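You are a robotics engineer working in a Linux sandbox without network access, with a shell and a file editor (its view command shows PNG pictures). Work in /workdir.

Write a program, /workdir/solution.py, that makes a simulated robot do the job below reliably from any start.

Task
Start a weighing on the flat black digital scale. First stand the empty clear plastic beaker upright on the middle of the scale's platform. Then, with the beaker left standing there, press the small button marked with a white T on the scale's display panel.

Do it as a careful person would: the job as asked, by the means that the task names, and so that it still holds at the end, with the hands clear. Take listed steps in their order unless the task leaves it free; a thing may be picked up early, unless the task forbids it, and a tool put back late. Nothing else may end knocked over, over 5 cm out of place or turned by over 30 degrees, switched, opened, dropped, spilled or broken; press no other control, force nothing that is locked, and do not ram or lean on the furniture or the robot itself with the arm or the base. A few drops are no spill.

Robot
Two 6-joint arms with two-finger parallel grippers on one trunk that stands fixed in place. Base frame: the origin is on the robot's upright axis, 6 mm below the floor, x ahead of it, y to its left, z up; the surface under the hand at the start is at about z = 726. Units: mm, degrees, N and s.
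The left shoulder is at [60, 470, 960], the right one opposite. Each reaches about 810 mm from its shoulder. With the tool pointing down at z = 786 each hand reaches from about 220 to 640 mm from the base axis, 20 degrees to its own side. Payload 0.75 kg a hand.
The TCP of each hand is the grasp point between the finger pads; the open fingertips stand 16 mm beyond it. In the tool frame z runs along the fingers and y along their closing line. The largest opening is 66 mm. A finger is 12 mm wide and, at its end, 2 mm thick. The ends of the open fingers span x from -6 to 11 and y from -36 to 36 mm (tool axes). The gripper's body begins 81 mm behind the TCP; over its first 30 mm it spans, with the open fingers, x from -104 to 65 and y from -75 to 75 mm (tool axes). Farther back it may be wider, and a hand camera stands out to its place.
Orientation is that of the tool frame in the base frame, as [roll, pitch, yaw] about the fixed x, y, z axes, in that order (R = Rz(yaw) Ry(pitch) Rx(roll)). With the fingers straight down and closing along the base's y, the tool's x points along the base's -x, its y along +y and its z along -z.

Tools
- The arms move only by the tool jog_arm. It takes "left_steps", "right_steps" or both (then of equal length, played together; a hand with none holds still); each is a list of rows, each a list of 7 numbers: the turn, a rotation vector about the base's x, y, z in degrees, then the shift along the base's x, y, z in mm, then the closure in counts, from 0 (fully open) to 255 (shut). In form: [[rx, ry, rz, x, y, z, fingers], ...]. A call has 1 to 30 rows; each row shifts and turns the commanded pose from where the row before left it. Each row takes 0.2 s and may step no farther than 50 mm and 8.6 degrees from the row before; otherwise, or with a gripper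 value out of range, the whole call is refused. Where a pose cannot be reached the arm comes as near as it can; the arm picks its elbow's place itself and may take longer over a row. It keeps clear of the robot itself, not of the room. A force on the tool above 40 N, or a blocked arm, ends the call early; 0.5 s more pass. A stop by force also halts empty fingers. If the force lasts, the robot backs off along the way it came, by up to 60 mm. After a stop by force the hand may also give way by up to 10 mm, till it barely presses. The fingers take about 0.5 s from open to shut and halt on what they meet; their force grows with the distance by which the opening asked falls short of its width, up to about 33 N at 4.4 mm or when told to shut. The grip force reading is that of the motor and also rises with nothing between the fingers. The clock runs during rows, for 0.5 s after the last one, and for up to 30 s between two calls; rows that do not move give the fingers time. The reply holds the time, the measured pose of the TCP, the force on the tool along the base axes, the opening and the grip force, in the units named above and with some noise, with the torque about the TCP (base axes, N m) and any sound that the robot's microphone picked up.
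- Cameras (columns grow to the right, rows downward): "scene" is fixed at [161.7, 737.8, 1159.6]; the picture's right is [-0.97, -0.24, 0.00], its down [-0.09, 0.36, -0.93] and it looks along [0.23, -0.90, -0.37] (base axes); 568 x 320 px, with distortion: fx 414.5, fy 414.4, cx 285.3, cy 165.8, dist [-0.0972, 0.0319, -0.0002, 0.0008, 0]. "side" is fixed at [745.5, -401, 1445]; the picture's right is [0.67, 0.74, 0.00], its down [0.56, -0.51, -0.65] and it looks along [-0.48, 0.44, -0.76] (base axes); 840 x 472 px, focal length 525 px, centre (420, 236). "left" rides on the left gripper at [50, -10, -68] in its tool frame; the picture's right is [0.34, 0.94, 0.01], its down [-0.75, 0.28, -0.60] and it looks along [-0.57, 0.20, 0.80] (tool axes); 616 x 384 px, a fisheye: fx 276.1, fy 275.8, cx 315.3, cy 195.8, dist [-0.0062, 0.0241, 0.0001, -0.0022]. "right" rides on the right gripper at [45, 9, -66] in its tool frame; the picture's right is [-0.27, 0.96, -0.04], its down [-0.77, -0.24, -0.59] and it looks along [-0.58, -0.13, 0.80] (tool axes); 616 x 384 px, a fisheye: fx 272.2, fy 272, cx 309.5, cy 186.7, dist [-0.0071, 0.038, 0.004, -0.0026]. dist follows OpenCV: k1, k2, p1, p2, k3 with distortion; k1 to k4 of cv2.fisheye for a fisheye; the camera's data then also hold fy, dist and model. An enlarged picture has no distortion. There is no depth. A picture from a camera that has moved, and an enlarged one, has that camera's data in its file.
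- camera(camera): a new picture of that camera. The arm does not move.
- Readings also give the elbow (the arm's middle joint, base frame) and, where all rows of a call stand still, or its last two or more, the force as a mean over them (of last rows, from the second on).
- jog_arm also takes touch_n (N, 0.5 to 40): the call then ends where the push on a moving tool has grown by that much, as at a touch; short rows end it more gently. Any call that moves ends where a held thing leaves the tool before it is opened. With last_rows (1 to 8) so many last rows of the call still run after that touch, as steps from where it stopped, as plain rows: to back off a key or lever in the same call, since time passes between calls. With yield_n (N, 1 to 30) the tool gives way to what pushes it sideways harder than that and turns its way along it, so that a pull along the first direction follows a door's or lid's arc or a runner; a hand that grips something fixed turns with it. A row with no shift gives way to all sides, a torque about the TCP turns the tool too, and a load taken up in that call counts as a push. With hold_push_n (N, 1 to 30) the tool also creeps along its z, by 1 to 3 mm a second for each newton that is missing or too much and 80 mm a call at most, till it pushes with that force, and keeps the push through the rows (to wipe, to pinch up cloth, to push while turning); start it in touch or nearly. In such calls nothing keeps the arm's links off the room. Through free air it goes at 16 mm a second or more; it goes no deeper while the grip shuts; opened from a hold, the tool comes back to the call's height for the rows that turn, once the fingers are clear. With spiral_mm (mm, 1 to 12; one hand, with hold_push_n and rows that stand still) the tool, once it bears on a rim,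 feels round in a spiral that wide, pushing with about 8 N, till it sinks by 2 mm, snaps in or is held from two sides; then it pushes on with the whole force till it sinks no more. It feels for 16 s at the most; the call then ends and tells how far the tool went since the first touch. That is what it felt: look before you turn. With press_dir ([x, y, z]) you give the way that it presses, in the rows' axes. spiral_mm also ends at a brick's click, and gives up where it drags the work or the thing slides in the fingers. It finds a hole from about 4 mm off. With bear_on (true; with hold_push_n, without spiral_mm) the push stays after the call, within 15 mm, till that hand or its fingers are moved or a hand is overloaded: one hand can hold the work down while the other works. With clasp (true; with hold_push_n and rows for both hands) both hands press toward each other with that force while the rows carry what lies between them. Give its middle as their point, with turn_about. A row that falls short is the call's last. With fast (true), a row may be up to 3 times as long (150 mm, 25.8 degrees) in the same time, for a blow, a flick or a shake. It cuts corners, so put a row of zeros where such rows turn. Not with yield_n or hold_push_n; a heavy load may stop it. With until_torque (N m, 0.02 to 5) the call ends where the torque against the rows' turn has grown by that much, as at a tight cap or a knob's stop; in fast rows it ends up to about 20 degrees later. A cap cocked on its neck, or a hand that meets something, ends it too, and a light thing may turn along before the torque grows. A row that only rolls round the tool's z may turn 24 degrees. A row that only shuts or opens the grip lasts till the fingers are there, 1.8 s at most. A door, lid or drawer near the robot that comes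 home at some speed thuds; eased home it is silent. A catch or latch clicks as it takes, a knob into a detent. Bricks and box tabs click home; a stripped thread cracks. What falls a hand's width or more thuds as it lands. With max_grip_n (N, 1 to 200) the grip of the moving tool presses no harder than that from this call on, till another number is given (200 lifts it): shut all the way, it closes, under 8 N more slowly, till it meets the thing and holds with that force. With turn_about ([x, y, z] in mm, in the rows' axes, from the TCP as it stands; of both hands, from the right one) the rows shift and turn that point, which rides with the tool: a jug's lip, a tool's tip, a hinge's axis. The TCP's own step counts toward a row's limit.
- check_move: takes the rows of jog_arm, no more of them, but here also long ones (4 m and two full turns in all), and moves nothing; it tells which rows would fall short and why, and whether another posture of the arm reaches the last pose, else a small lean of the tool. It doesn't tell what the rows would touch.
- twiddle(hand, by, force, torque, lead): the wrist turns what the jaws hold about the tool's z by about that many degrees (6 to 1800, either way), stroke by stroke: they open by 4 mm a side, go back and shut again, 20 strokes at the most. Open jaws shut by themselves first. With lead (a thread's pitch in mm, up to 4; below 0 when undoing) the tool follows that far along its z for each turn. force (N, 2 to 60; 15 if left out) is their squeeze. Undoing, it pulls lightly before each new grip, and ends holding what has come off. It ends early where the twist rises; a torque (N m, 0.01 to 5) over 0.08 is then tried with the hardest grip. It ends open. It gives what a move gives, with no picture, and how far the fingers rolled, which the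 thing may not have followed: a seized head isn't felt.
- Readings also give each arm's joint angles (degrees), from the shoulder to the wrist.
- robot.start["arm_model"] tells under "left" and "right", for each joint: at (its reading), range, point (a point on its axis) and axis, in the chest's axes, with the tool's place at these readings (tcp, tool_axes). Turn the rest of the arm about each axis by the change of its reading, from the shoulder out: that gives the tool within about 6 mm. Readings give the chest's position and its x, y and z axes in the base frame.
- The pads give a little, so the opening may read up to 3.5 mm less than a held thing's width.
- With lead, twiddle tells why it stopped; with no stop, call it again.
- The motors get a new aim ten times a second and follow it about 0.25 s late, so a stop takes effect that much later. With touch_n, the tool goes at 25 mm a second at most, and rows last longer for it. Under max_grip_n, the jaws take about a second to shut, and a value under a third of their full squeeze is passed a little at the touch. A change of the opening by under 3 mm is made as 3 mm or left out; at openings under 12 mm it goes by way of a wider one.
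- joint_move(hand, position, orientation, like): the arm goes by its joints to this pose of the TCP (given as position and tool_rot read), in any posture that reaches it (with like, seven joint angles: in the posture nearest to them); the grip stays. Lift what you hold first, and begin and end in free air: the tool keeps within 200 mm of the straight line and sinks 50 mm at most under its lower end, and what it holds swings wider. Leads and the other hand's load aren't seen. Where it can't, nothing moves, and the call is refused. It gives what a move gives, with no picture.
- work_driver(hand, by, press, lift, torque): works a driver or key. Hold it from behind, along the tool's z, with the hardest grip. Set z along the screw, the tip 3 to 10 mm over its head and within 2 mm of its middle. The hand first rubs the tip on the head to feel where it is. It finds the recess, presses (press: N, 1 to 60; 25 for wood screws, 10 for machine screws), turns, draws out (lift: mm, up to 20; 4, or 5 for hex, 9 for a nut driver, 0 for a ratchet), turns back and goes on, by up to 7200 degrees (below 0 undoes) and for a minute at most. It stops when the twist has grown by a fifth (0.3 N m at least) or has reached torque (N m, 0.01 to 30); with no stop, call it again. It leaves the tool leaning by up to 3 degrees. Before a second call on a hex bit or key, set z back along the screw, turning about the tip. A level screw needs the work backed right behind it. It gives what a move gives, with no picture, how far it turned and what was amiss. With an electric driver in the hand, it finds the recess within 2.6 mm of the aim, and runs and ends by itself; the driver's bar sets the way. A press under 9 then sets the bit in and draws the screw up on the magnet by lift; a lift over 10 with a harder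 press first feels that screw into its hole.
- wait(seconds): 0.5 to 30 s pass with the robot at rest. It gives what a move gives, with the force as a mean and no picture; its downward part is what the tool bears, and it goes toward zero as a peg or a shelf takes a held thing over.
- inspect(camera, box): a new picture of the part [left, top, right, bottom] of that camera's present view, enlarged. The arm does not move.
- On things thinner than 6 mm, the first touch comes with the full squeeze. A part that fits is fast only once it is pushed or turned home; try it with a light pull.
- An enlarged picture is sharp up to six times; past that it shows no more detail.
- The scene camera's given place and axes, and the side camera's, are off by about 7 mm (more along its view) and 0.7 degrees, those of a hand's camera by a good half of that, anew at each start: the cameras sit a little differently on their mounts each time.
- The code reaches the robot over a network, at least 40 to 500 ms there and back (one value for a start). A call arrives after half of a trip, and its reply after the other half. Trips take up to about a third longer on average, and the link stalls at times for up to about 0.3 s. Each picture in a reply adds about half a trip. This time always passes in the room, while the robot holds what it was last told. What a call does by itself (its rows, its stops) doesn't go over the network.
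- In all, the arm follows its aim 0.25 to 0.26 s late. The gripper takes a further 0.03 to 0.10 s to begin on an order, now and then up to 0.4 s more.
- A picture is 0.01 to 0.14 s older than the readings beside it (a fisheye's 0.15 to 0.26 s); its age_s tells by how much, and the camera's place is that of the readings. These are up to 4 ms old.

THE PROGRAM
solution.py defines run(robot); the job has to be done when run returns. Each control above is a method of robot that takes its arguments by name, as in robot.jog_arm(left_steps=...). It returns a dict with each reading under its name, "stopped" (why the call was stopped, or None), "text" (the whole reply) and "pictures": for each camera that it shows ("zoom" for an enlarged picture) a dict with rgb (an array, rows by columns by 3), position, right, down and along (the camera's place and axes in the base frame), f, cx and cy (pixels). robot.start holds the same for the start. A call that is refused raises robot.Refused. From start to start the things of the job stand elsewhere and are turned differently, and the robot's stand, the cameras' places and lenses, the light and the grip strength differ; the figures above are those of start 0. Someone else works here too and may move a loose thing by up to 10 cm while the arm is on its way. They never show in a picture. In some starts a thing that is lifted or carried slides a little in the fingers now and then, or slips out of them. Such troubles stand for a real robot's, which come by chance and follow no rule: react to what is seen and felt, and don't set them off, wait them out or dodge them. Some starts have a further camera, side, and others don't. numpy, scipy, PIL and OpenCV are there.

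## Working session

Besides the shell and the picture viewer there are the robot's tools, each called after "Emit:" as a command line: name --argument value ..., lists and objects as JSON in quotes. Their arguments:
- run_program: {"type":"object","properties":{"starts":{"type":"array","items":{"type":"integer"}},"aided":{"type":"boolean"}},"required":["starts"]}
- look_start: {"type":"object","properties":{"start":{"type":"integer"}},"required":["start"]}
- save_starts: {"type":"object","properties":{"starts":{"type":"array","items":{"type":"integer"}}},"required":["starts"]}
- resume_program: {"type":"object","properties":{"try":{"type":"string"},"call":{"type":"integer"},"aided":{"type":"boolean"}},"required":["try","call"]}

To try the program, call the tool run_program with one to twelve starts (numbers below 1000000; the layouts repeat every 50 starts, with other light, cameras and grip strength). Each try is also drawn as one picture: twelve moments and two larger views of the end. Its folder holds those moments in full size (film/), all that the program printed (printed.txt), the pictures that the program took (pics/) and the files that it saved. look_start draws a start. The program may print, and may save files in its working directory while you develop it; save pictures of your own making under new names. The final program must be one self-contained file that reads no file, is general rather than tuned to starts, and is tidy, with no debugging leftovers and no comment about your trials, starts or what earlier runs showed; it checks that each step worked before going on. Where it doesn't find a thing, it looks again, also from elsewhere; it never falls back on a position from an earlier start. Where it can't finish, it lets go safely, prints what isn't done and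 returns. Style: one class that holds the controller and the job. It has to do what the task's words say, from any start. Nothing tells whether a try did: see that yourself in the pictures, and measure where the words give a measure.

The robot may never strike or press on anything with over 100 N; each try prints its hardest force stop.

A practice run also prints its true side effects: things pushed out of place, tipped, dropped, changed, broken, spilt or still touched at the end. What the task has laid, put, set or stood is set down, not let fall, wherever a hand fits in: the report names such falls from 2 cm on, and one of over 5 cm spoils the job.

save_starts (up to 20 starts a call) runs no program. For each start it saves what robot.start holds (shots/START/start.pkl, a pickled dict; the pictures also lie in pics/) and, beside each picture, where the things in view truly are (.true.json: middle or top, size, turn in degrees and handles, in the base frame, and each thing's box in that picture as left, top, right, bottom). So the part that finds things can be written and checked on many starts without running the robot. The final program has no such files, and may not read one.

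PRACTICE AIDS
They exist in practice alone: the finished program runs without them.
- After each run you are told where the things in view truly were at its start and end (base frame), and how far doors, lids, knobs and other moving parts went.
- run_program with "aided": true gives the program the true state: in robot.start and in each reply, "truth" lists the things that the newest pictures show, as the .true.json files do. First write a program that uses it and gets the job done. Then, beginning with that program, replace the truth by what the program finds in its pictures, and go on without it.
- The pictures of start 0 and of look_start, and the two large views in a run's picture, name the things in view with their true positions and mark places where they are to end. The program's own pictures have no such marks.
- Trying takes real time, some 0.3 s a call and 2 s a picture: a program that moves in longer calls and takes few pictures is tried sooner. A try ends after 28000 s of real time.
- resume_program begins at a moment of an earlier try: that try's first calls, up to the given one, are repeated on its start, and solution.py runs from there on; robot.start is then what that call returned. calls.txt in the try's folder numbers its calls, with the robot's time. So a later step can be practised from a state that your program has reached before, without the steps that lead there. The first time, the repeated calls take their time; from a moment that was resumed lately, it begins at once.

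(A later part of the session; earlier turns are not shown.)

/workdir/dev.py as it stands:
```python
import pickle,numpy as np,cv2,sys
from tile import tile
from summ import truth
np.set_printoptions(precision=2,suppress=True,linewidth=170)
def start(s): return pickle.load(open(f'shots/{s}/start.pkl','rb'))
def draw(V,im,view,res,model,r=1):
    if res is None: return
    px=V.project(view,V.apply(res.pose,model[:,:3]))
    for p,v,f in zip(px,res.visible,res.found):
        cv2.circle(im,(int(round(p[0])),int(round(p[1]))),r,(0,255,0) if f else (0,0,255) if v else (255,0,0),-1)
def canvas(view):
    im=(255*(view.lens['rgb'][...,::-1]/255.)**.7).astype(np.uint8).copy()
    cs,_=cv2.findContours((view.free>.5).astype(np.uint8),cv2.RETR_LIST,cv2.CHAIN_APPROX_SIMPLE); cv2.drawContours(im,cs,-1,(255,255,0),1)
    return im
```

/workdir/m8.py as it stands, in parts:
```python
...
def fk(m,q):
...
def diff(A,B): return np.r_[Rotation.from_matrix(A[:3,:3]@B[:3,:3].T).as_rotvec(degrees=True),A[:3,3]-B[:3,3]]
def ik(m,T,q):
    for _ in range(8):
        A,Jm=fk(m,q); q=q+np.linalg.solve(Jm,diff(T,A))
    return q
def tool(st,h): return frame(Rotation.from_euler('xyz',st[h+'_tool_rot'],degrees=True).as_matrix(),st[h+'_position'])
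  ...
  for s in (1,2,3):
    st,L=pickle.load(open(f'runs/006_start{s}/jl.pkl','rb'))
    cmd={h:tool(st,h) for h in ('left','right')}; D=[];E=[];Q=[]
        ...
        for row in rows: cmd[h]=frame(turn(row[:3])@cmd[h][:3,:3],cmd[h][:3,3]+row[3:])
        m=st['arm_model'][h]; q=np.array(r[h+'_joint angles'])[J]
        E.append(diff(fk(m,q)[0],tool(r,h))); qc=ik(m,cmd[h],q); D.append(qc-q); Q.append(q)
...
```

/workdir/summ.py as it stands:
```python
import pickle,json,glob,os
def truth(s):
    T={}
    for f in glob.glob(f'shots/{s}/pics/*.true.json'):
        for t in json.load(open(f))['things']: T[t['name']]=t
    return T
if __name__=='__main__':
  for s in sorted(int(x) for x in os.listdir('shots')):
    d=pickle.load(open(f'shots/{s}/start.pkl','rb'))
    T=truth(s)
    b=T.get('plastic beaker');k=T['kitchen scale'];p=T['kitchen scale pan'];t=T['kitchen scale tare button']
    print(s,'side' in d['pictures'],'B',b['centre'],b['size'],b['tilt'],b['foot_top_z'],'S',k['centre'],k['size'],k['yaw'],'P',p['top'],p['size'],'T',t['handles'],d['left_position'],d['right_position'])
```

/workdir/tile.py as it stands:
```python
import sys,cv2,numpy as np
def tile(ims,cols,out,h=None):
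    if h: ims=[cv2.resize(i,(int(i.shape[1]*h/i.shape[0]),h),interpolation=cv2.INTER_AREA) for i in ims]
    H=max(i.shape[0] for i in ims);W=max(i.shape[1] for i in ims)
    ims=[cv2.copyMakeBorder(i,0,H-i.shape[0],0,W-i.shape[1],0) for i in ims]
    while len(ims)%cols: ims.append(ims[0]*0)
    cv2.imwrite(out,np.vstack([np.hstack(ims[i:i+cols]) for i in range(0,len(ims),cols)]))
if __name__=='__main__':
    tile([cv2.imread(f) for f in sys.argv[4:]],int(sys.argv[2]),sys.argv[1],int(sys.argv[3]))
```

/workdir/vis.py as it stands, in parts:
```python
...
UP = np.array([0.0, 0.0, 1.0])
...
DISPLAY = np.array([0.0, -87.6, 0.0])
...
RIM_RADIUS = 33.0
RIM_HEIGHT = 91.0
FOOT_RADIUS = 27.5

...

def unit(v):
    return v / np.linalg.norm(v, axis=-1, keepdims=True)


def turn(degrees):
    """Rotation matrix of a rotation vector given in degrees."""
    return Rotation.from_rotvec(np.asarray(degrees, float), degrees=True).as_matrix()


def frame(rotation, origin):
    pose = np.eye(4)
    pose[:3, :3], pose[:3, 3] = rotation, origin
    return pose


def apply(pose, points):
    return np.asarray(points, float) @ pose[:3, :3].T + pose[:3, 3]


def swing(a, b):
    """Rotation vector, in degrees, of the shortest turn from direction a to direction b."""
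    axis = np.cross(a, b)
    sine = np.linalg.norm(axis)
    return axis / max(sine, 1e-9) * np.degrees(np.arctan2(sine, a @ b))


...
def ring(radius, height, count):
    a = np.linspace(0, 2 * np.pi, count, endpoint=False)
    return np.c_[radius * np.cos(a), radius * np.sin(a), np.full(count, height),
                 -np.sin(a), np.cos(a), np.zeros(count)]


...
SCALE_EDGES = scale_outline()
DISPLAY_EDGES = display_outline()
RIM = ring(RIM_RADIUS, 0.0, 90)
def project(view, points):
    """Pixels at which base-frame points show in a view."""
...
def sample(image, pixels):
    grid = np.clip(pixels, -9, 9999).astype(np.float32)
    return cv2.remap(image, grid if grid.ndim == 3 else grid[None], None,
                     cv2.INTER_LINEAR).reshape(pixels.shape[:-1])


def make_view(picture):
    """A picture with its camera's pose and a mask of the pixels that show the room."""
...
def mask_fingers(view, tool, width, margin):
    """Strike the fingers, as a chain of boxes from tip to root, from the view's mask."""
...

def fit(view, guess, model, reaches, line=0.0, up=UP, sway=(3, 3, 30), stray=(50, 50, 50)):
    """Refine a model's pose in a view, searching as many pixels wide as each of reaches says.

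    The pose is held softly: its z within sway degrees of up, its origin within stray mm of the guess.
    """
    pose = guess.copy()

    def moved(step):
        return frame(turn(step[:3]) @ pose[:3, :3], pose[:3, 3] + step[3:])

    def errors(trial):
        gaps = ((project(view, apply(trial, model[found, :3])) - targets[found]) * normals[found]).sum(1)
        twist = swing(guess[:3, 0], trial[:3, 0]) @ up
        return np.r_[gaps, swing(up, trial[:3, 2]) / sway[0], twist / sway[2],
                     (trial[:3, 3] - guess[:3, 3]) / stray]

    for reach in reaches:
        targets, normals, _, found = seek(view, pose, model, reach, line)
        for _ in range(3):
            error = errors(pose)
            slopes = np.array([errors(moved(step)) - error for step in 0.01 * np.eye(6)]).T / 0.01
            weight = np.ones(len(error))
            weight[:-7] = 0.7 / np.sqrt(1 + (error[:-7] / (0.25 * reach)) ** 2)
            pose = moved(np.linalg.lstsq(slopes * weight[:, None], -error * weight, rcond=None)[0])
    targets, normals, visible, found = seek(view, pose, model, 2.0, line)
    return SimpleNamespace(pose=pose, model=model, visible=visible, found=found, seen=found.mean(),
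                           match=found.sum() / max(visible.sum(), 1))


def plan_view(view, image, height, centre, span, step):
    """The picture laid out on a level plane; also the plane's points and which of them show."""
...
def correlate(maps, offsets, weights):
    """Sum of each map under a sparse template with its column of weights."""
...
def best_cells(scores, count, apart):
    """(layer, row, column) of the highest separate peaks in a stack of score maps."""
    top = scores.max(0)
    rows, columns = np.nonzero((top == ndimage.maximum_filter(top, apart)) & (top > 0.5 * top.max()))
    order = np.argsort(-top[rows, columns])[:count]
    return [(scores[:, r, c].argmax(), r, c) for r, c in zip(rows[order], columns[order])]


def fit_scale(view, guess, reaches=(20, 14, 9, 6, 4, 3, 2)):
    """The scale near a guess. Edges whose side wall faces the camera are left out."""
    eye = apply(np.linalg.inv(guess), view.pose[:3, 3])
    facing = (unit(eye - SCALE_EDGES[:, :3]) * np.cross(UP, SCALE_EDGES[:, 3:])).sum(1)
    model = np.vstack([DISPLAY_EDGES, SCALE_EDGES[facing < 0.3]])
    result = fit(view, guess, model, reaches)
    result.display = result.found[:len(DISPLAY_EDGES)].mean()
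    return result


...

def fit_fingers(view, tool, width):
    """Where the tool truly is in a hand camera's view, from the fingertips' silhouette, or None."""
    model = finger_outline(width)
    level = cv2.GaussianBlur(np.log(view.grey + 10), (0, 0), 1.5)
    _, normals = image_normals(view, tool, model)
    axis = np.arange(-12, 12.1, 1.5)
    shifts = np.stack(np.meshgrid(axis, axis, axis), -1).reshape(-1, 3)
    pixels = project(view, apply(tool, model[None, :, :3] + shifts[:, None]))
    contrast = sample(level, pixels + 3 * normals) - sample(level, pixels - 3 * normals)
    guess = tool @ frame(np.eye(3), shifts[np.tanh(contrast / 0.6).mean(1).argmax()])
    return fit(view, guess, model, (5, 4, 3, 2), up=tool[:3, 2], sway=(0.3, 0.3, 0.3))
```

View /workdir/pics/t.png

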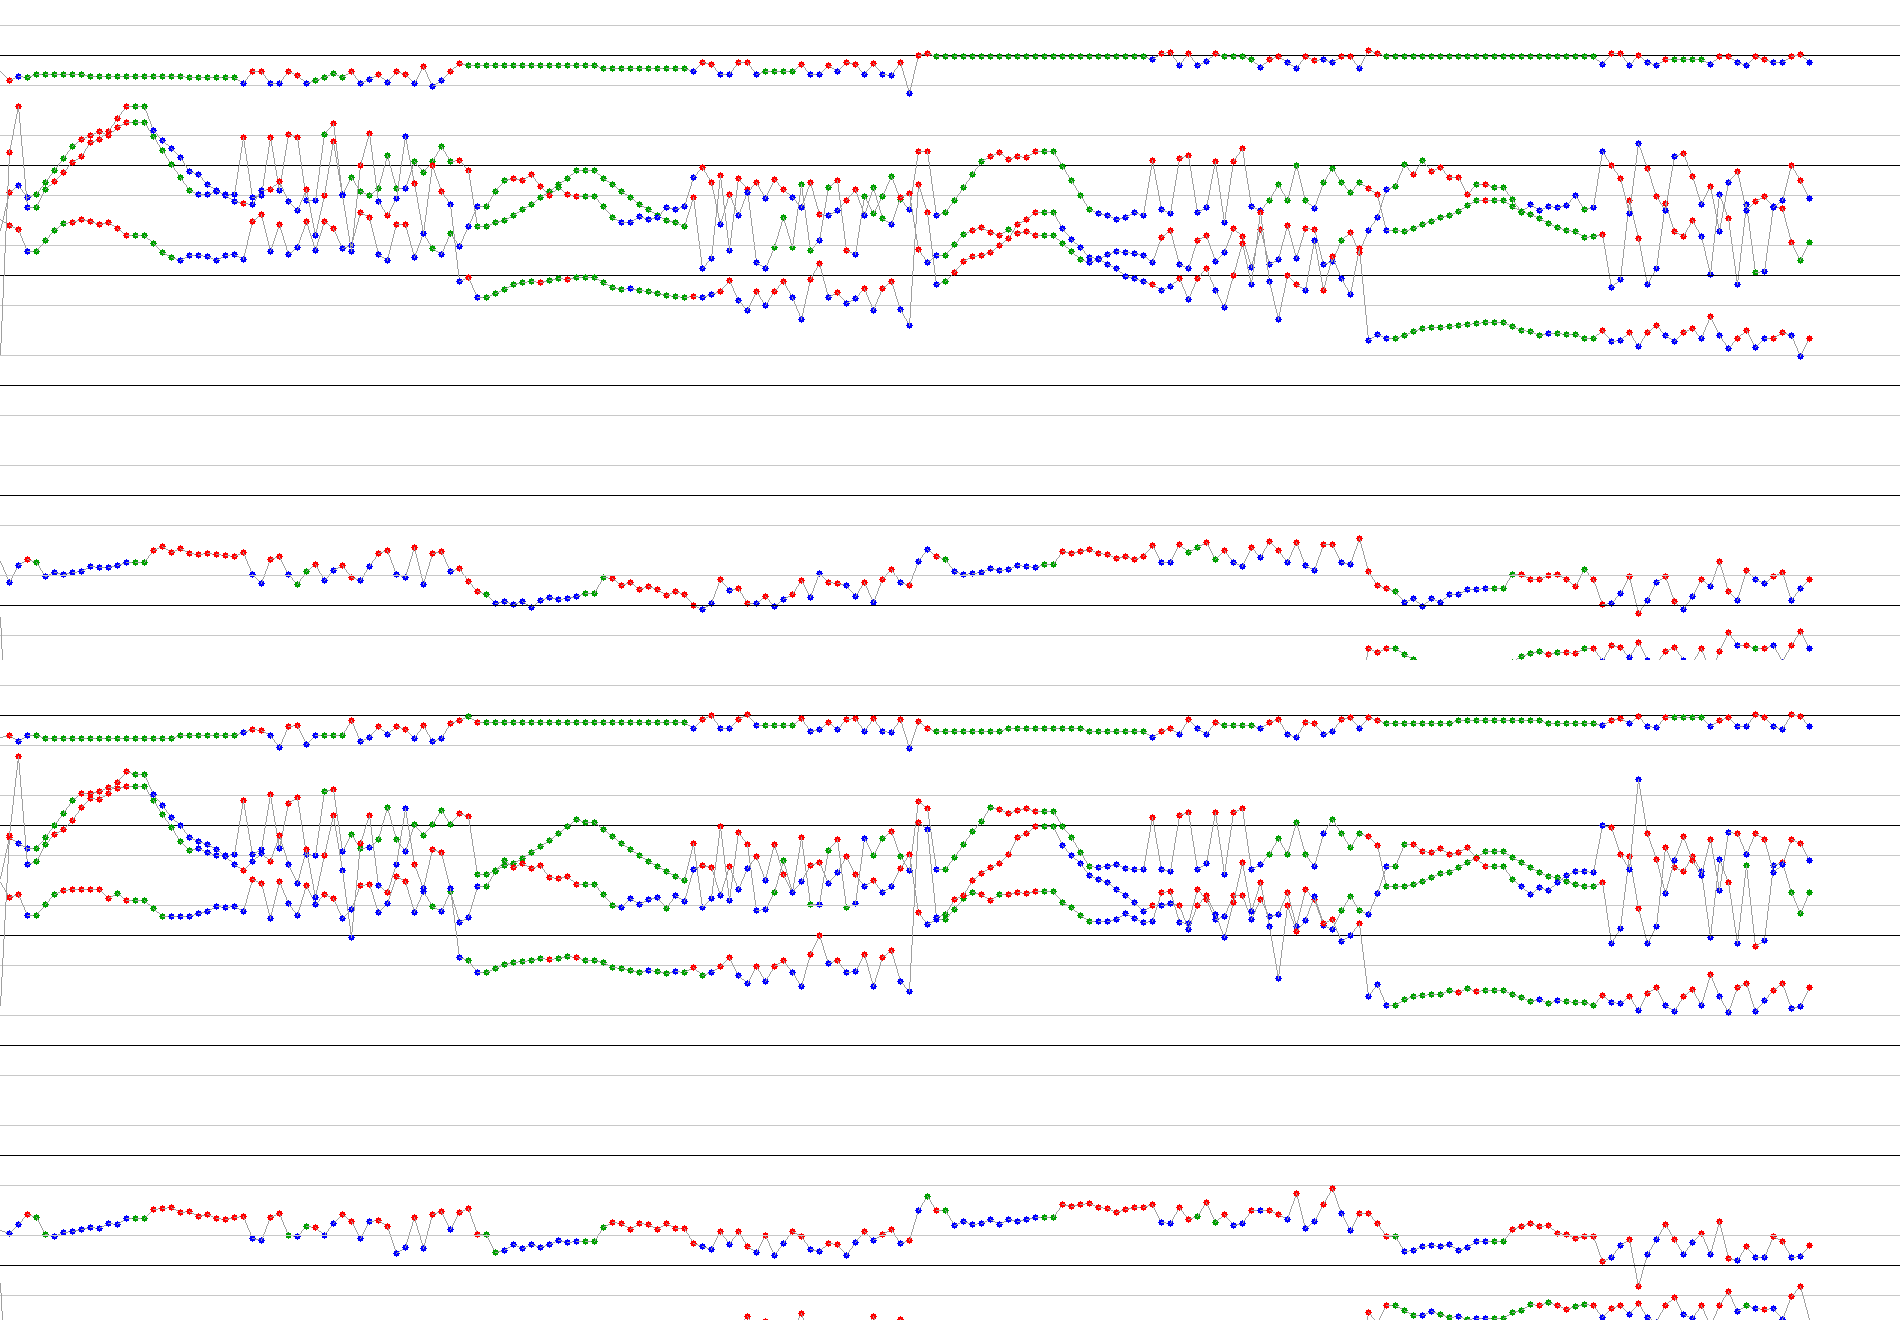

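```bash
cd /workdir; cat > m9.py <<'E'
from m8 import *
from scipy.optimize import least_squares
ims=[]
for s in (1,2,3):
  st,L=pickle.load(open(f'runs/006_start{s}/jl.pkl','rb'))
  for h in ('left','right'):
    m=st['arm_model'][h]; A=[];Q=[];TAU=[];RT=[];JM=[]
    R=np.eye(3);p=np.zeros(3)
    for hh,rows,r in L:
        if hh!=h: continue
        for row in rows: R=turn(row[:3])@R; p=p+row[3:]
        q=np.array(r[h+'_joint angles'])[J]; Jm=fk(m,q)[1]
        A.append((R,p));Q.append(q);RT.append(tool(r,h));JM.append(Jm)
        TAU.append(-(Jm[:3].T@r[h+'_moment']+np.degrees(Jm[3:]).T@r[h+'_force']/1000))
    Q=np.array(Q);TAU=np.array(TAU);T0=tool(st,h)
    dq=np.diff(Q,axis=0,prepend=Q[:1]); sg=np.sign(dq)*(abs(dq)>.25)
    def lag(x): return np.array([np.linalg.solve(Jm,diff(frame(R@turn(x[:3])@T0[:3,:3],T0[:3,3]+p+x[3:6]),t)) for (R,p),t,Jm in zip(A,RT,JM)])
    r=least_squares(lambda x:((lag(x)-sg*x[6:])*(sg!=0)).ravel(),np.zeros(12),loss='soft_l1',f_scale=.2)
    D=lag(r.x); print(s,h,'off',r.x[:6],'band',r.x[6:],'res',np.array([np.std((D-sg*r.x[6:])[sg[:,k]!=0,k]) for k in range(6)]))
    print('      corr',np.array([np.corrcoef(D[:,k],TAU[:,k])[0,1] for k in range(6)]),'tau',np.array([np.median((TAU*sg)[sg[:,k]!=0,k]) for k in range(6)]))
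    if h=='right' and s<3 or s==3 and h=='left':
      for k in (0,1,2,4):
        im=np.full((300,400,3),255,np.uint8); cv2.line(im,(0,150),(400,150),(0,0,0)); cv2.line(im,(200,0),(200,300),(0,0,0)); sc=140/abs(TAU[:,k]).max()
        cv2.putText(im,'j%d %.1f'%(k,abs(TAU[:,k]).max()),(5,20),0,.6,0)
        for d,t,g in zip(D[:,k],TAU[:,k],sg[:,k]): cv2.circle(im,(int(200+100*d),int(150-sc*t)),2,(0,0,255) if g>0 else (255,0,0) if g<0 else (0,160,0),-1)
        ims.append(im)
tile(ims,4,'pics/t.png')
E
python3 m9.py
```

```text
1 left off [-0.9  -2.29  0.13 -1.03  1.2   0.6 ] band [0.17 0.99 0.56 0.21 0.28 0.19] res [0.09 0.62 0.3  0.25 0.27 0.3 ]
      corr [ 0.42  0.28  0.9  -0.18 -0.62 -0.45] tau [ 0.69  0.16  4.51 -0.08 -2.17 -0.06]
1 right off [ 0.17 -2.15 -0.27  0.47 -1.72 -4.27] band [0.13 0.89 0.52 0.14 0.31 0.2 ] res [0.09 0.8  0.35 0.27 0.3  0.35]
      corr [ 0.28  0.11  0.84 -0.34 -0.6  -0.4 ] tau [ 0.5   0.56  4.46 -0.08 -1.94 -0.04]
2 left off [-1.08 -2.14  0.11 -0.64  2.74  1.27] band [0.21 0.95 0.46 0.27 0.3  0.29] res [0.12 0.55 0.27 0.27 0.27 0.35]
      corr [ 0.47  0.31  0.9  -0.33 -0.7  -0.59] tau [ 0.59  0.47  3.8  -0.09 -1.69 -0.05]
2 right off [ 0.49 -2.21 -0.02 -0.64 -1.76 -3.12] band [0.15 0.93 0.51 0.16 0.31 0.14] res [0.11 0.67 0.31 0.32 0.28 0.34]
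      corr [ 0.42  0.17  0.91 -0.22 -0.74 -0.36] tau [ 0.8   0.84  3.92 -0.09 -1.85 -0.06]
3 left off [-0.54 -2.11  0.22 -1.54  2.28 -4.32] band [0.16 0.98 0.53 0.16 0.28 0.17] res [0.11 0.52 0.33 0.25 0.32 0.29]
      corr [ 0.29  0.3   0.88 -0.33 -0.6  -0.51] tau [ 0.55  0.3   4.81 -0.11 -2.18 -0.05]
3 right off [ 0.85 -1.97 -0.25 -1.51 -3.27 -2.1 ] band [0.17 1.08 0.48 0.15 0.35 0.18] res [0.09 0.65 0.4  0.29 0.38 0.3 ]
      corr [ 0.35  0.21  0.85 -0.26 -0.67 -0.46] tau [ 0.85 -0.05  3.84 -0.11 -1.75 -0.03]
```

View /workdir/pics/t.png

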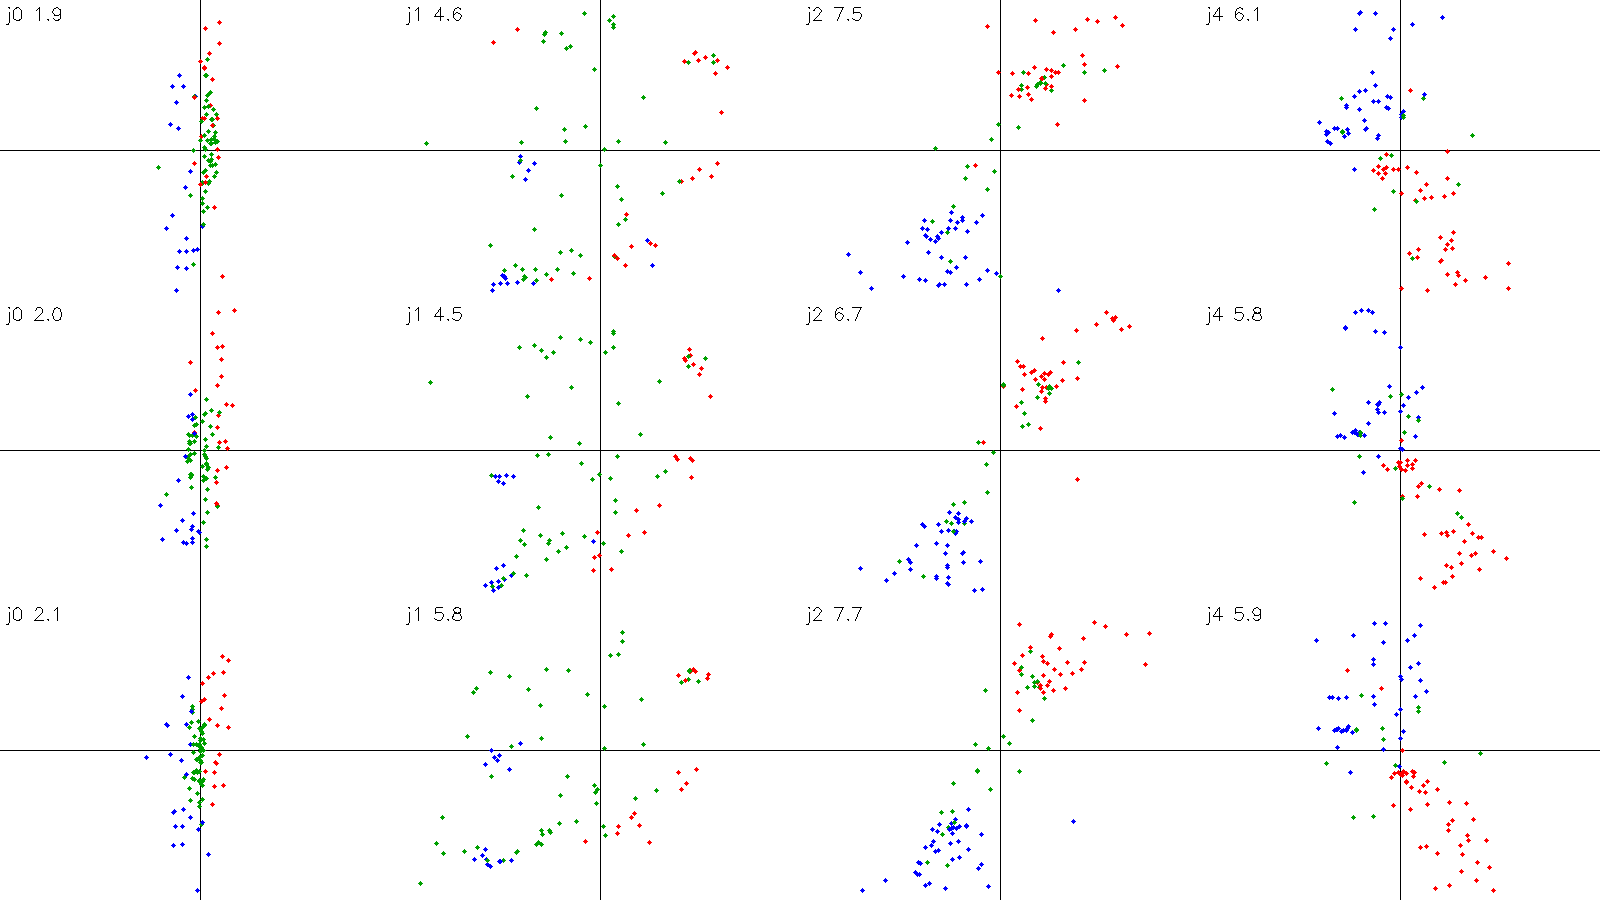

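```bash
cd /workdir; cat > m10.py <<'E'
from m8 import *
from scipy.optimize import least_squares
for s in (1,2,3):
  st,L=pickle.load(open(f'runs/006_start{s}/jl.pkl','rb'))
  for h in ('left','right'):
    m=st['arm_model'][h]; prev=None; C=[];DQ=[];JM=[]
    for hh,rows,r in L:
        if hh!=h: continue
        q=np.array(r[h+'_joint angles'])[J]
        if prev is not None:
            T=fk(m,prev)[0]
            for row in rows: T=frame(turn(row[:3])@T[:3,:3],T[:3,3]+row[3:])
            C.append(ik(m,T,q)-prev); DQ.append(q-prev); JM.append(fk(m,q)[1])
        prev=q
    C=np.array(C);DQ=np.array(DQ)
    def res(b):
        lead=np.zeros(6);o=[]
        for c,d in zip(C,DQ):
            x=lead+c; o.append(x-np.clip(x,-b,b)-d); lead=np.where(abs(d)>.25,np.sign(d)*b,np.clip(x-d,-b,b))
        return np.array(o)
    for nm,sl in (('near',slice(4,50)),('far',slice(54,100))):
        r=least_squares(lambda b:res(b)[sl].ravel(),[.2,1,.5,.2,.3,.2],loss='soft_l1',f_scale=.2)
        e=np.array([j[3:]@x for j,x in zip(JM,res(r.x))])[sl]; e0=np.array([j[3:]@x for j,x in zip(JM,res(r.x*0))])[sl]
        print(s,h,nm,r.x,e.std(0),e0.std(0))
    if s==1 and h=='right': print(np.c_[C[4:27,[1,2,4]],DQ[4:27,[1,2,4]],C[54:77,[1,2,4]],DQ[54:77,[1,2,4]]])
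E
python3 m10.py
```

```text
1 left near [0.18 0.99 0.52 0.2  0.31 0.17] [0.8  0.78 1.73] [2.11 1.51 6.63]
1 left far [0.17 1.35 0.46 0.16 0.2  0.19] [0.61 0.67 3.35] [ 1.42  1.19 11.46]
1 right near [0.14 0.92 0.5  0.16 0.29 0.23] [0.71 0.58 0.82] [1.87 1.71 6.14]
1 right far [0.12 1.29 0.53 0.1  0.32 0.18] [0.69 0.65 6.61] [ 1.15  1.06 11.02]
[[  0.42   0.33  -0.7    0.     0.    -0.3    0.07   0.63  -0.69   0.1   -0.1   -0.3 ]
 [  0.42   0.33  -0.7    0.     0.    -0.6    0.07   0.63  -0.69   0.     0.9   -0.8 ]
 [  0.42   0.33  -0.7    0.     0.2   -0.7    0.09   0.6   -0.68   0.     0.1   -0.4 ]
 [  0.42   0.33  -0.7    0.     0.2   -0.7    0.09   0.59  -0.67   0.     0.9   -0.9 ]
 [  0.43   0.33  -0.69   0.3    0.5   -0.8    0.11   0.56  -0.66   0.     0.4   -0.5 ]
 [  0.44   0.32  -0.69   0.3    0.4   -0.6    0.12   0.54  -0.65   0.1    0.8   -0.9 ]
 [  0.44   0.31  -0.68   0.7    0.1   -0.7    0.14   0.51  -0.64   0.     0.5   -0.6 ]
 [  0.45   0.3   -0.68   0.4    0.4   -0.8    0.15   0.49  -0.63   0.     1.    -0.8 ]
 [  0.46   0.29  -0.67   0.5    0.2   -0.6    0.16   0.46  -0.61   0.     0.1   -0.6 ]
 [  0.47   0.28  -0.67   0.3    0.4   -0.6    0.17   0.46  -0.61   0.2    0.4   -0.6 ]
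 [  0.    -0.    -0.     0.     0.    -0.1   -0.     0.    -0.     0.     0.1    0.  ]
 [  0.     0.     0.     0.     0.     0.     0.     0.     0.     0.     0.     0.  ]
 [ -0.47  -0.28   0.67   0.     0.     0.2   -0.17  -0.45   0.61   0.     0.     0.1 ]
 [ -0.47  -0.28   0.67   0.     0.     0.7   -0.17  -0.45   0.61   0.     0.     0.6 ]
 [ -0.47  -0.28   0.67   0.     0.     0.6   -0.17  -0.45   0.61  -0.1   -0.7    0.8 ]
 [ -0.47  -0.28   0.68   0.    -0.2    0.6   -0.15  -0.48   0.62   0.    -0.3    0.6 ]
 [ -0.47  -0.28   0.68  -0.3   -0.4    0.8   -0.15  -0.49   0.63   0.    -0.6    0.5 ]
 [ -0.46  -0.29   0.69  -0.4   -0.5    0.7   -0.14  -0.51   0.64   0.    -0.5    0.6 ]
 [ -0.45  -0.3    0.69  -0.3   -0.4    0.8   -0.13  -0.53   0.64   0.    -0.6    0.8 ]
 [ -0.44  -0.31   0.69  -0.5   -0.3    0.6   -0.11  -0.55   0.65  -0.1   -0.9    0.9 ]
 [ -0.43  -0.32   0.7   -0.6   -0.3    0.8   -0.09  -0.59   0.67   0.1   -0.1    0.1 ]
 [ -0.42  -0.33   0.7   -0.3   -0.3    0.6   -0.09  -0.59   0.67  -0.1   -0.7    1.  ]
 [  3.28  -4.59   1.96   1.5   -4.3    1.6    6.58 -12.6    6.28   5.9  -13.2    6.5 ]]
2 left near [0.2  0.92 0.47 0.2  0.31 0.27] [0.84 0.94 1.46] [1.65 1.86 5.99]
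2 left far [0.19 1.26 0.4  0.22 0.24 0.24] [0.74 0.65 3.63] [ 1.45  1.35 11.56]
2 right near [0.16 0.93 0.45 0.12 0.23 0.13] [0.62 0.56 0.82] [1.75 1.5  6.19]
2 right far [0.13 1.38 0.56 0.18 0.29 0.18] [0.52 0.6  2.48] [ 1.14  0.89 11.51]
3 left near [0.19 0.94 0.54 0.15 0.32 0.18] [0.88 0.63 1.28] [2.08 1.7  6.21]
3 left far [0.15 1.27 0.66 0.16 0.33 0.19] [0.92 0.88 3.68] [ 1.48  1.33 10.33]
3 right near [0.19 1.1  0.48 0.12 0.28 0.18] [0.73 0.66 1.02] [1.75 1.65 6.93]
3 right far [0.19 1.46 0.68 0.14 0.35 0.23] [0.9  0.77 3.21] [ 1.43  1.15 12.17]
```

```bash
cd /workdir; python3 - <<'E'
s=open('vis.py').read()
s=s.replace("FOOT_RADIUS = 27.5","FOOT_RADIUS = 27.0\nFLOOR_DEPTH = 89.0")
s=s.replace('''def fit(view, guess, model, reaches, line=0.0, up=UP, sway=(3, 3, 30), stray=(50, 50, 50)):
    """Refine a model's pose in a view, searching as many pixels wide as each of reaches says.

    The pose is held softly: its z within sway degrees of up, its origin within stray mm of the guess.
    """''','''def fit(view, guess, model, reaches, doubt, line=0.0):
    """Refine a model's pose in a view, searching as many pixels wide as each of reaches says.

    doubt tells how far off the guess may be: three angles, then three lengths.
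    """''')
a=s.index("    def moved(step):"); b=s.index("    for reach in reaches:")
s=s[:a]+'''    def errors(trial):
        gaps = ((project(view, apply(trial, model[found, :3])) - targets[found]) * normals[found]).sum(1)
        return np.r_[gaps, difference(trial, guess) / doubt]

'''+s[b:]
s=s.replace("errors(moved(step))","errors(moved(pose, step))").replace("pose = moved(np.linalg","pose = moved(pose, np.linalg").replace("[:-7]","[:-6]")
s=s.replace('''def swing(a, b):''','''def moved(pose, step):
    """A pose after a step: a rotation vector about its origin, then a shift, both in base axes."""
    return frame(turn(step[:3]) @ pose[:3, :3], pose[:3, 3] + step[3:])


def difference(pose, start):
    """The step that takes start to pose."""
    spin = Rotation.from_matrix(pose[:3, :3] @ start[:3, :3].T).as_rotvec(degrees=True)
    return np.r_[spin, pose[:3, 3] - start[:3, 3]]


def raised(pose, height):
    return frame(pose[:3, :3], pose[:3, 3] + height * UP)


def swing(a, b):''')
a=s.index('def fit_scale'); b=s.index('def fit_fingers')
s=s[:a]+'''def best_fit(fits):
    return max(filter(None, fits), key=lambda result: result.match * result.seen, default=None)


def fit_scale(view, guess, doubt):
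    """The scale near a guess, or None. Edges whose side wall faces the camera are left out."""
    eye = apply(np.linalg.inv(guess), view.pose[:3, 3])
    facing = (unit(eye - SCALE_EDGES[:, :3]) * np.cross(UP, SCALE_EDGES[:, 3:])).sum(1)
    model = np.vstack([DISPLAY_EDGES, SCALE_EDGES[facing < 0.3]])
    result = fit(view, guess, model, (20, 14, 9, 6, 4, 3, 2), doubt)
    count = len(DISPLAY_EDGES)
    result.display = result.found[:count].mean()
    tangents = model[result.found, 3:5]
    pinned = np.linalg.eigvalsh(tangents.T @ tangents)[0] > 8
    agrees = result.match > 0.8 and result.visible[:count].mean() - result.display < 0.3
    return result if pinned and agrees else None


def find_scale(view, height, heading=None):
    """Search a view for the scale, whose top is at about that height.

    Its display must show, unless a rough heading tells which way round it lies.
    """
    level, points, shown = plan_view(view, view.grey, height, view.pose[:2, 3], 450, 3.0)
    gy, gx = np.gradient(cv2.GaussianBlur(level, (0, 0), 0.8))
    soft = ndimage.binary_erosion(shown, iterations=2) / np.sqrt(gx * gx + gy * gy + 0.08 ** 2)
    maps = [cv2.GaussianBlur(g * soft, (0, 0), 1.2) for g in (gx, gy)]
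    model = np.vstack([SCALE_EDGES, DISPLAY_EDGES])
    yaws = np.arange(0, 360, 5) if heading is None else heading + np.arange(-40, 41, 4)
    turns = [turn(yaw * UP) for yaw in yaws]
    scores = np.array([correlate(maps, (model[:, :3] @ r.T)[:, :2] / 3.0, np.cross(UP, model[:, 3:] @ r.T))
                       for r in turns])
    doubt = UNKNOWN if heading is None else TRACKED
    fits = [fit_scale(view, frame(turns[k], points[r, c]), doubt) for k, r, c in best_cells(scores, 4, 7)]
    return best_fit(f for f in fits if f and (f.display > 0.6 or heading is not None))


def fit_rim(view, guess, sway=3.0):
    """The beaker's rim near a guess whose axis is good to sway degrees, or None."""
    result = fit(view, guess, RIM, (8, 6, 4, 3, 2), (sway, sway, sway, 50, 50, 50), line=2.6)
    return result if result.match > 0.82 and result.seen > 0.35 else None


def find_rim(view, height):
    """Search a view for the beaker's rim, a bright ring at about that height."""
    eye = view.pose[:3, 3]
    level, points, shown = plan_view(view, view.blue, height, eye, min(1.5 * abs(eye[2] - height) + 40, 360), 1.0)
    gy, gx = np.gradient(cv2.GaussianBlur(level, (0, 0), 1.5))
    (gxy, gxx), gyy = np.gradient(gx), np.gradient(gy, axis=0)
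    soft = (ndimage.binary_erosion(shown, iterations=3) & (gxx + gyy < 0)) / np.sqrt(
        gxx ** 2 + 2 * gxy ** 2 + gyy ** 2 + 0.5 * (gx ** 2 + gy ** 2) + 0.006 ** 2)
    maps = [-g * soft for g in (gxx, gxy, gyy)]
    x, y = ring(1.0, 0.0, 160)[:, :2].T
    sizes = np.arange(0.8, 1.24, 0.025)
    weights = np.c_[x * x - 0.4, 2 * x * y, y * y - 0.4]
    scores = np.array([correlate(maps, np.c_[x, y] * RIM_RADIUS * size, weights) for size in sizes])
    fits = [fit_rim(view, frame(np.eye(3), eye + (points[r, c] - eye) / sizes[k]))
            for k, r, c in best_cells(scores, 4, 9)]
    return best_fit(f for f in fits if f and abs(f.pose[2, 3] - height) < 45)


def beaker_axis(view, rim):
    """The beaker's axis, from where the ring of its floor shows under the rim, or None."""
    free = view.free.copy()
    band = 5 + 4 * view.lens["f"] / np.linalg.norm(rim[:3, 3] - view.pose[:3, 3])
    cv2.polylines(free, [project(view, apply(rim, RIM[:, :3])).round().astype(np.int32)], True, 0, int(band))
    gy, gx = np.gradient(cv2.GaussianBlur(np.log(view.blue + 10), (0, 0), 1.0))
    soft = free / (gx * gx + gy * gy + 0.012 ** 2)
    straight, slanted = (cv2.GaussianBlur(g * soft, (0, 0), 1.2) for g in (gx * gx - gy * gy, 2 * gx * gy))
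    steps = np.arange(-30, 30.1, 0.75)
    axes = unit(np.stack(np.meshgrid(steps, steps, [FLOOR_DEPTH]), -1).reshape(-1, 3))
    circle = ring(FOOT_RADIUS, 0.0, 48)[:, :3]
    floors = circle - (axes @ circle.T)[..., None] * UP - FLOOR_DEPTH * axes[:, None]
    pixels = project(view, apply(rim, floors))
    ny, nx = np.moveaxis(unit(np.roll(pixels, 1, 1) - np.roll(pixels, -1, 1)) * [1, -1], -1, 0)
    scores = (sample(straight, pixels) * (nx * nx - ny * ny) + sample(slanted, pixels) * 2 * nx * ny).mean(1)
    rivals = scores[axes @ axes[scores.argmax()] < np.cos(np.radians(3.5))]
    if DEBUG: print('      axis %.2f %.2f' % (scores.max(), rivals.max()), end=' ')
    clear = scores.max() > 0.12 and scores.max() > 1.3 * rivals.max()
    return rim[:3, :3] @ axes[scores.argmax()] if clear else None


def find_beaker(view, height):
    """The beaker whose rim is at about that height, or None; aligned tells if its axis was seen."""
    result = find_rim(view, height)
    aligned = False
    for _ in range(2):
        axis = result and beaker_axis(view, result.pose)
        better = axis is not None and fit_rim(view, frame(turn(swing(UP, axis)), result.pose[:3, 3]), 0.2)
        if not better:
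            break
        result, aligned = better, True
    if result:
        result.aligned = aligned
    return result


def mask_beaker(view, rim):
    outline = np.vstack([ring(RIM_RADIUS + 3, 0.0, 24), ring(FOOT_RADIUS + 2, -RIM_HEIGHT, 24)])[:, :3]
    cv2.fillConvexPoly(view.free, cv2.convexHull(project(view, apply(rim, outline)).astype(np.int32)), 0)


def shows_zero(view, scale):
    """Whether the display's figure is a lone 0; None where it can't be read."""
    x, y = np.meshgrid(np.arange(-28, 28.1, 0.5), np.arange(-4, 9.1, 0.5))
    pixels = project(view, apply(scale, DISPLAY + np.stack([x, y, 0 * x], -1)))
    face = sample(view.grey, pixels)
    ink = face < 0.7 * np.percentile(face, 80)
    glyphs, count = ndimage.label(ink.mean(0) > 0.08)
    if count == 0 or sample(view.free, pixels).mean() < 0.98:
        return None
    columns = np.flatnonzero(glyphs)
    hollow = not ink[8:-8, columns[0] + 10].any()
    return bool(hollow and 25 < np.ptp(x[0, columns]) < 35)


'''+s[b:]
s=s.replace('''    return fit(view, guess, model, (5, 4, 3, 2), up=tool[:3, 2], sway=(0.3, 0.3, 0.3))''','''    return fit(view, guess, model, (5, 4, 3, 2), (0.3, 0.3, 0.3, 20, 20, 20))''')
s=s.replace("from the fingertips' silhouette, or None.","from the fingertips' silhouette.")
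s=s.replace('''    glyphs, count = ndimage.label(ink.mean(0) > 0.08)
    if count == 0 or sample''','''    columns = np.flatnonzero(ink.mean(0) > 0.08)
    if len(columns) < 12 or sample''').replace("    columns = np.flatnonzero(glyphs)\n","")
s=s.replace('''

def unit(v):''','''
# How far a guess of the scale's pose may be off (degrees, then mm): at first sight, and once seen.
UNKNOWN = (3, 3, 30, 50, 50, 50)
TRACKED = (1, 1, 10, 30, 30, 4)
DEBUG = False


def unit(v):''',1)
open('vis.py','w').write(s)
E
cat > m11.py <<'E'
from dev import *
from vis import *
import vis as V
V.DEBUG=True
for run in sys.argv[1:]:
  log=pickle.load(open(f'runs/{run}/log.pkl','rb'))
  for e in log:
    h=e['hand'];st=e['state'];v=make_view(e['picture'])
    tool=frame(Rotation.from_euler('xyz',st[h+'_tool_rot'],degrees=True).as_matrix(),st[h+'_position'])
    v.pose=tool@e['mount']@np.linalg.inv(tool)@v.pose; mask_fingers(v,tool,st[h+'_width'],4)
    b=e['truth']['plastic beaker']
    r=find_beaker(v,b['centre'][2]+45)
    print(e['tag'],b['tilt'],r and (r.aligned,swing(UP,r.pose[:3,2])[:2].round(1)),end=' ')
    if r: mask_beaker(v,r.pose)
    if run.startswith('005'):
        k=e['truth']['kitchen scale']; f=find_scale(v,k['centre'][2]+9,k['yaw'])
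        print(f and ('%.2f %.2f'%(f.match,f.seen),(f.pose[:3,3]-k['centre']).round(),shows_zero(v,f.pose)),end='')
    print()
E
python3 m11.py 004_start2 005_start1 | sed 's/      //g; s/array//g'
```

```text
axis 0.51 0.30 axis 0.51 0.29 rise110 0 (True, ([-1.2,  2.1])) 
axis 0.48 0.29 axis 0.48 0.29 rise45 0 (True, ([-0.9,  2.2])) 
axis 0.54 0.32 axis 0.54 0.32 rise45 0 (True, ([-0.9,  2.4])) 
axis 0.47 0.28 axis 0.47 0.28 rise0 0 (True, ([-0.7,  2. ])) 
axis 0.50 0.29 axis 0.51 0.28 rise0 0 (True, ([-0.6,  2.4])) 
axis 0.69 0.27 axis 0.69 0.30 shut 6 (True, ([ 0.5, -3.5])) 
axis 0.47 0.33 axis 0.44 0.28 lift 7 (True, ([-8.7,  6. ])) 
axis 0.65 0.32 axis 0.67 0.27 down 8 (True, ([-3.9, -5. ])) 
axis 0.80 0.36 axis 0.80 0.37 up 0 (True, ([-1.4,  1.8])) 
axis 0.45 0.22 axis 0.45 0.22 rise110 0 (True, ([-1.5,  1.8])) 
axis 0.33 0.13 axis 0.33 0.13 rise45 0 (True, ([-1.4,  1.4])) 
axis 0.50 0.21 axis 0.50 0.21 rise45 0 (True, ([-1.8,  1.4])) 
axis 0.57 0.24 axis 0.56 0.24 rise0 0 (True, ([-1.7,  1.7])) 
axis 0.54 0.26 axis 0.54 0.25 rise0 0 (True, ([-1.5,  1.4])) 
axis 0.33 0.17 axis 0.33 0.17 shut 2 (True, ([-1.7, -0.4])) 
axis 0.34 0.18 axis 0.34 0.17 lift 0 (True, ([-1.6,  1. ])) 
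axis 0.34 0.18 axis 0.34 0.18 down 3 (True, ([-3.6, -0.4])) 
axis 0.57 0.27 axis 0.57 0.28 up 0 (True, ([-1.5,  1.6])) 
axis 0.50 0.23 axis 0.50 0.24 rise110 0 (True, ([-2. ,  1.5])) 
axis 0.28 0.12 axis 0.28 0.12 rise45 0 (True, ([-2.4,  0.1])) 
axis 0.30 0.11 axis 0.30 0.11 rise45 0 (True, ([-2.3,  0.4])) 
axis 0.31 0.12 axis 0.31 0.11 rise0 0 (True, ([-2. ,  0.5])) 
axis 0.37 0.11 axis 0.37 0.12 rise0 0 (True, ([-2.5,  0.2])) 
axis 0.10 0.08 shut 2 (False, ([-2.4, -1. ])) 
axis 0.34 0.16 axis 0.33 0.15 lift 12 (True, ([-11.5,  -6.7])) 
axis 0.34 0.17 axis 0.34 0.19 down 14 (True, ([-12.7,  -8.4])) 
axis 0.20 0.15 up 0 (False, ([-2. ,  0.9])) 
axis 0.60 0.55 scale 0 (False, ([ 0.4, -1.4])) ('1.00 0.91', ([ 8.,  2., 11.]), True)
axis 0.63 0.44 axis 0.63 0.43 rise110 0 (True, ([ 2. , -1.6])) ('0.95 0.46', ([ 5., 12.,  9.]), True)
axis 0.32 0.21 axis 0.32 0.20 rise45 0 (True, ([ 1.5, -2.2])) None
axis 0.43 0.27 axis 0.43 0.26 rise0 0 (True, ([ 1.2, -2.2])) None
axis 0.50 0.28 axis 0.50 0.29 rise0 1 (True, ([ 1.8, -2.1])) None
axis 0.35 0.13 axis 0.34 0.12 lift 6 (True, ([ 6.8, -0.6])) None
axis 0.44 0.19 axis 0.44 0.20 over 6 (True, ([ 6.1, -3.3])) ('1.00 0.37', ([ 3., -2., 12.]), None)
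axis 0.44 0.19 axis 0.44 0.20 over 6 (True, ([ 6.6, -3.1])) ('0.98 0.37', ([ 4., -3., 13.]), None)
axis 0.45 0.21 axis 0.45 0.22 down 10 (True, ([ 8.1, -6.8])) ('1.00 0.32', ([ 4., -6., 12.]), None)
button 0 None ('0.99 0.65', ([ 3.,  7., 11.]), False)
button 0 None ('1.00 0.63', ([2., 5., 9.]), False)
button 0 None ('1.00 0.58', ([1., 3., 9.]), False)
button 0 None ('1.00 0.57', ([ 1.,  4., 12.]), False)
button 0 None ('1.00 0.52', ([ 1.,  3., 12.]), False)
pressed 0 None ('1.00 0.50', ([ 1.,  3., 12.]), False)
after 0 None ('1.00 0.62', ([ 2.,  5., 11.]), True)
```

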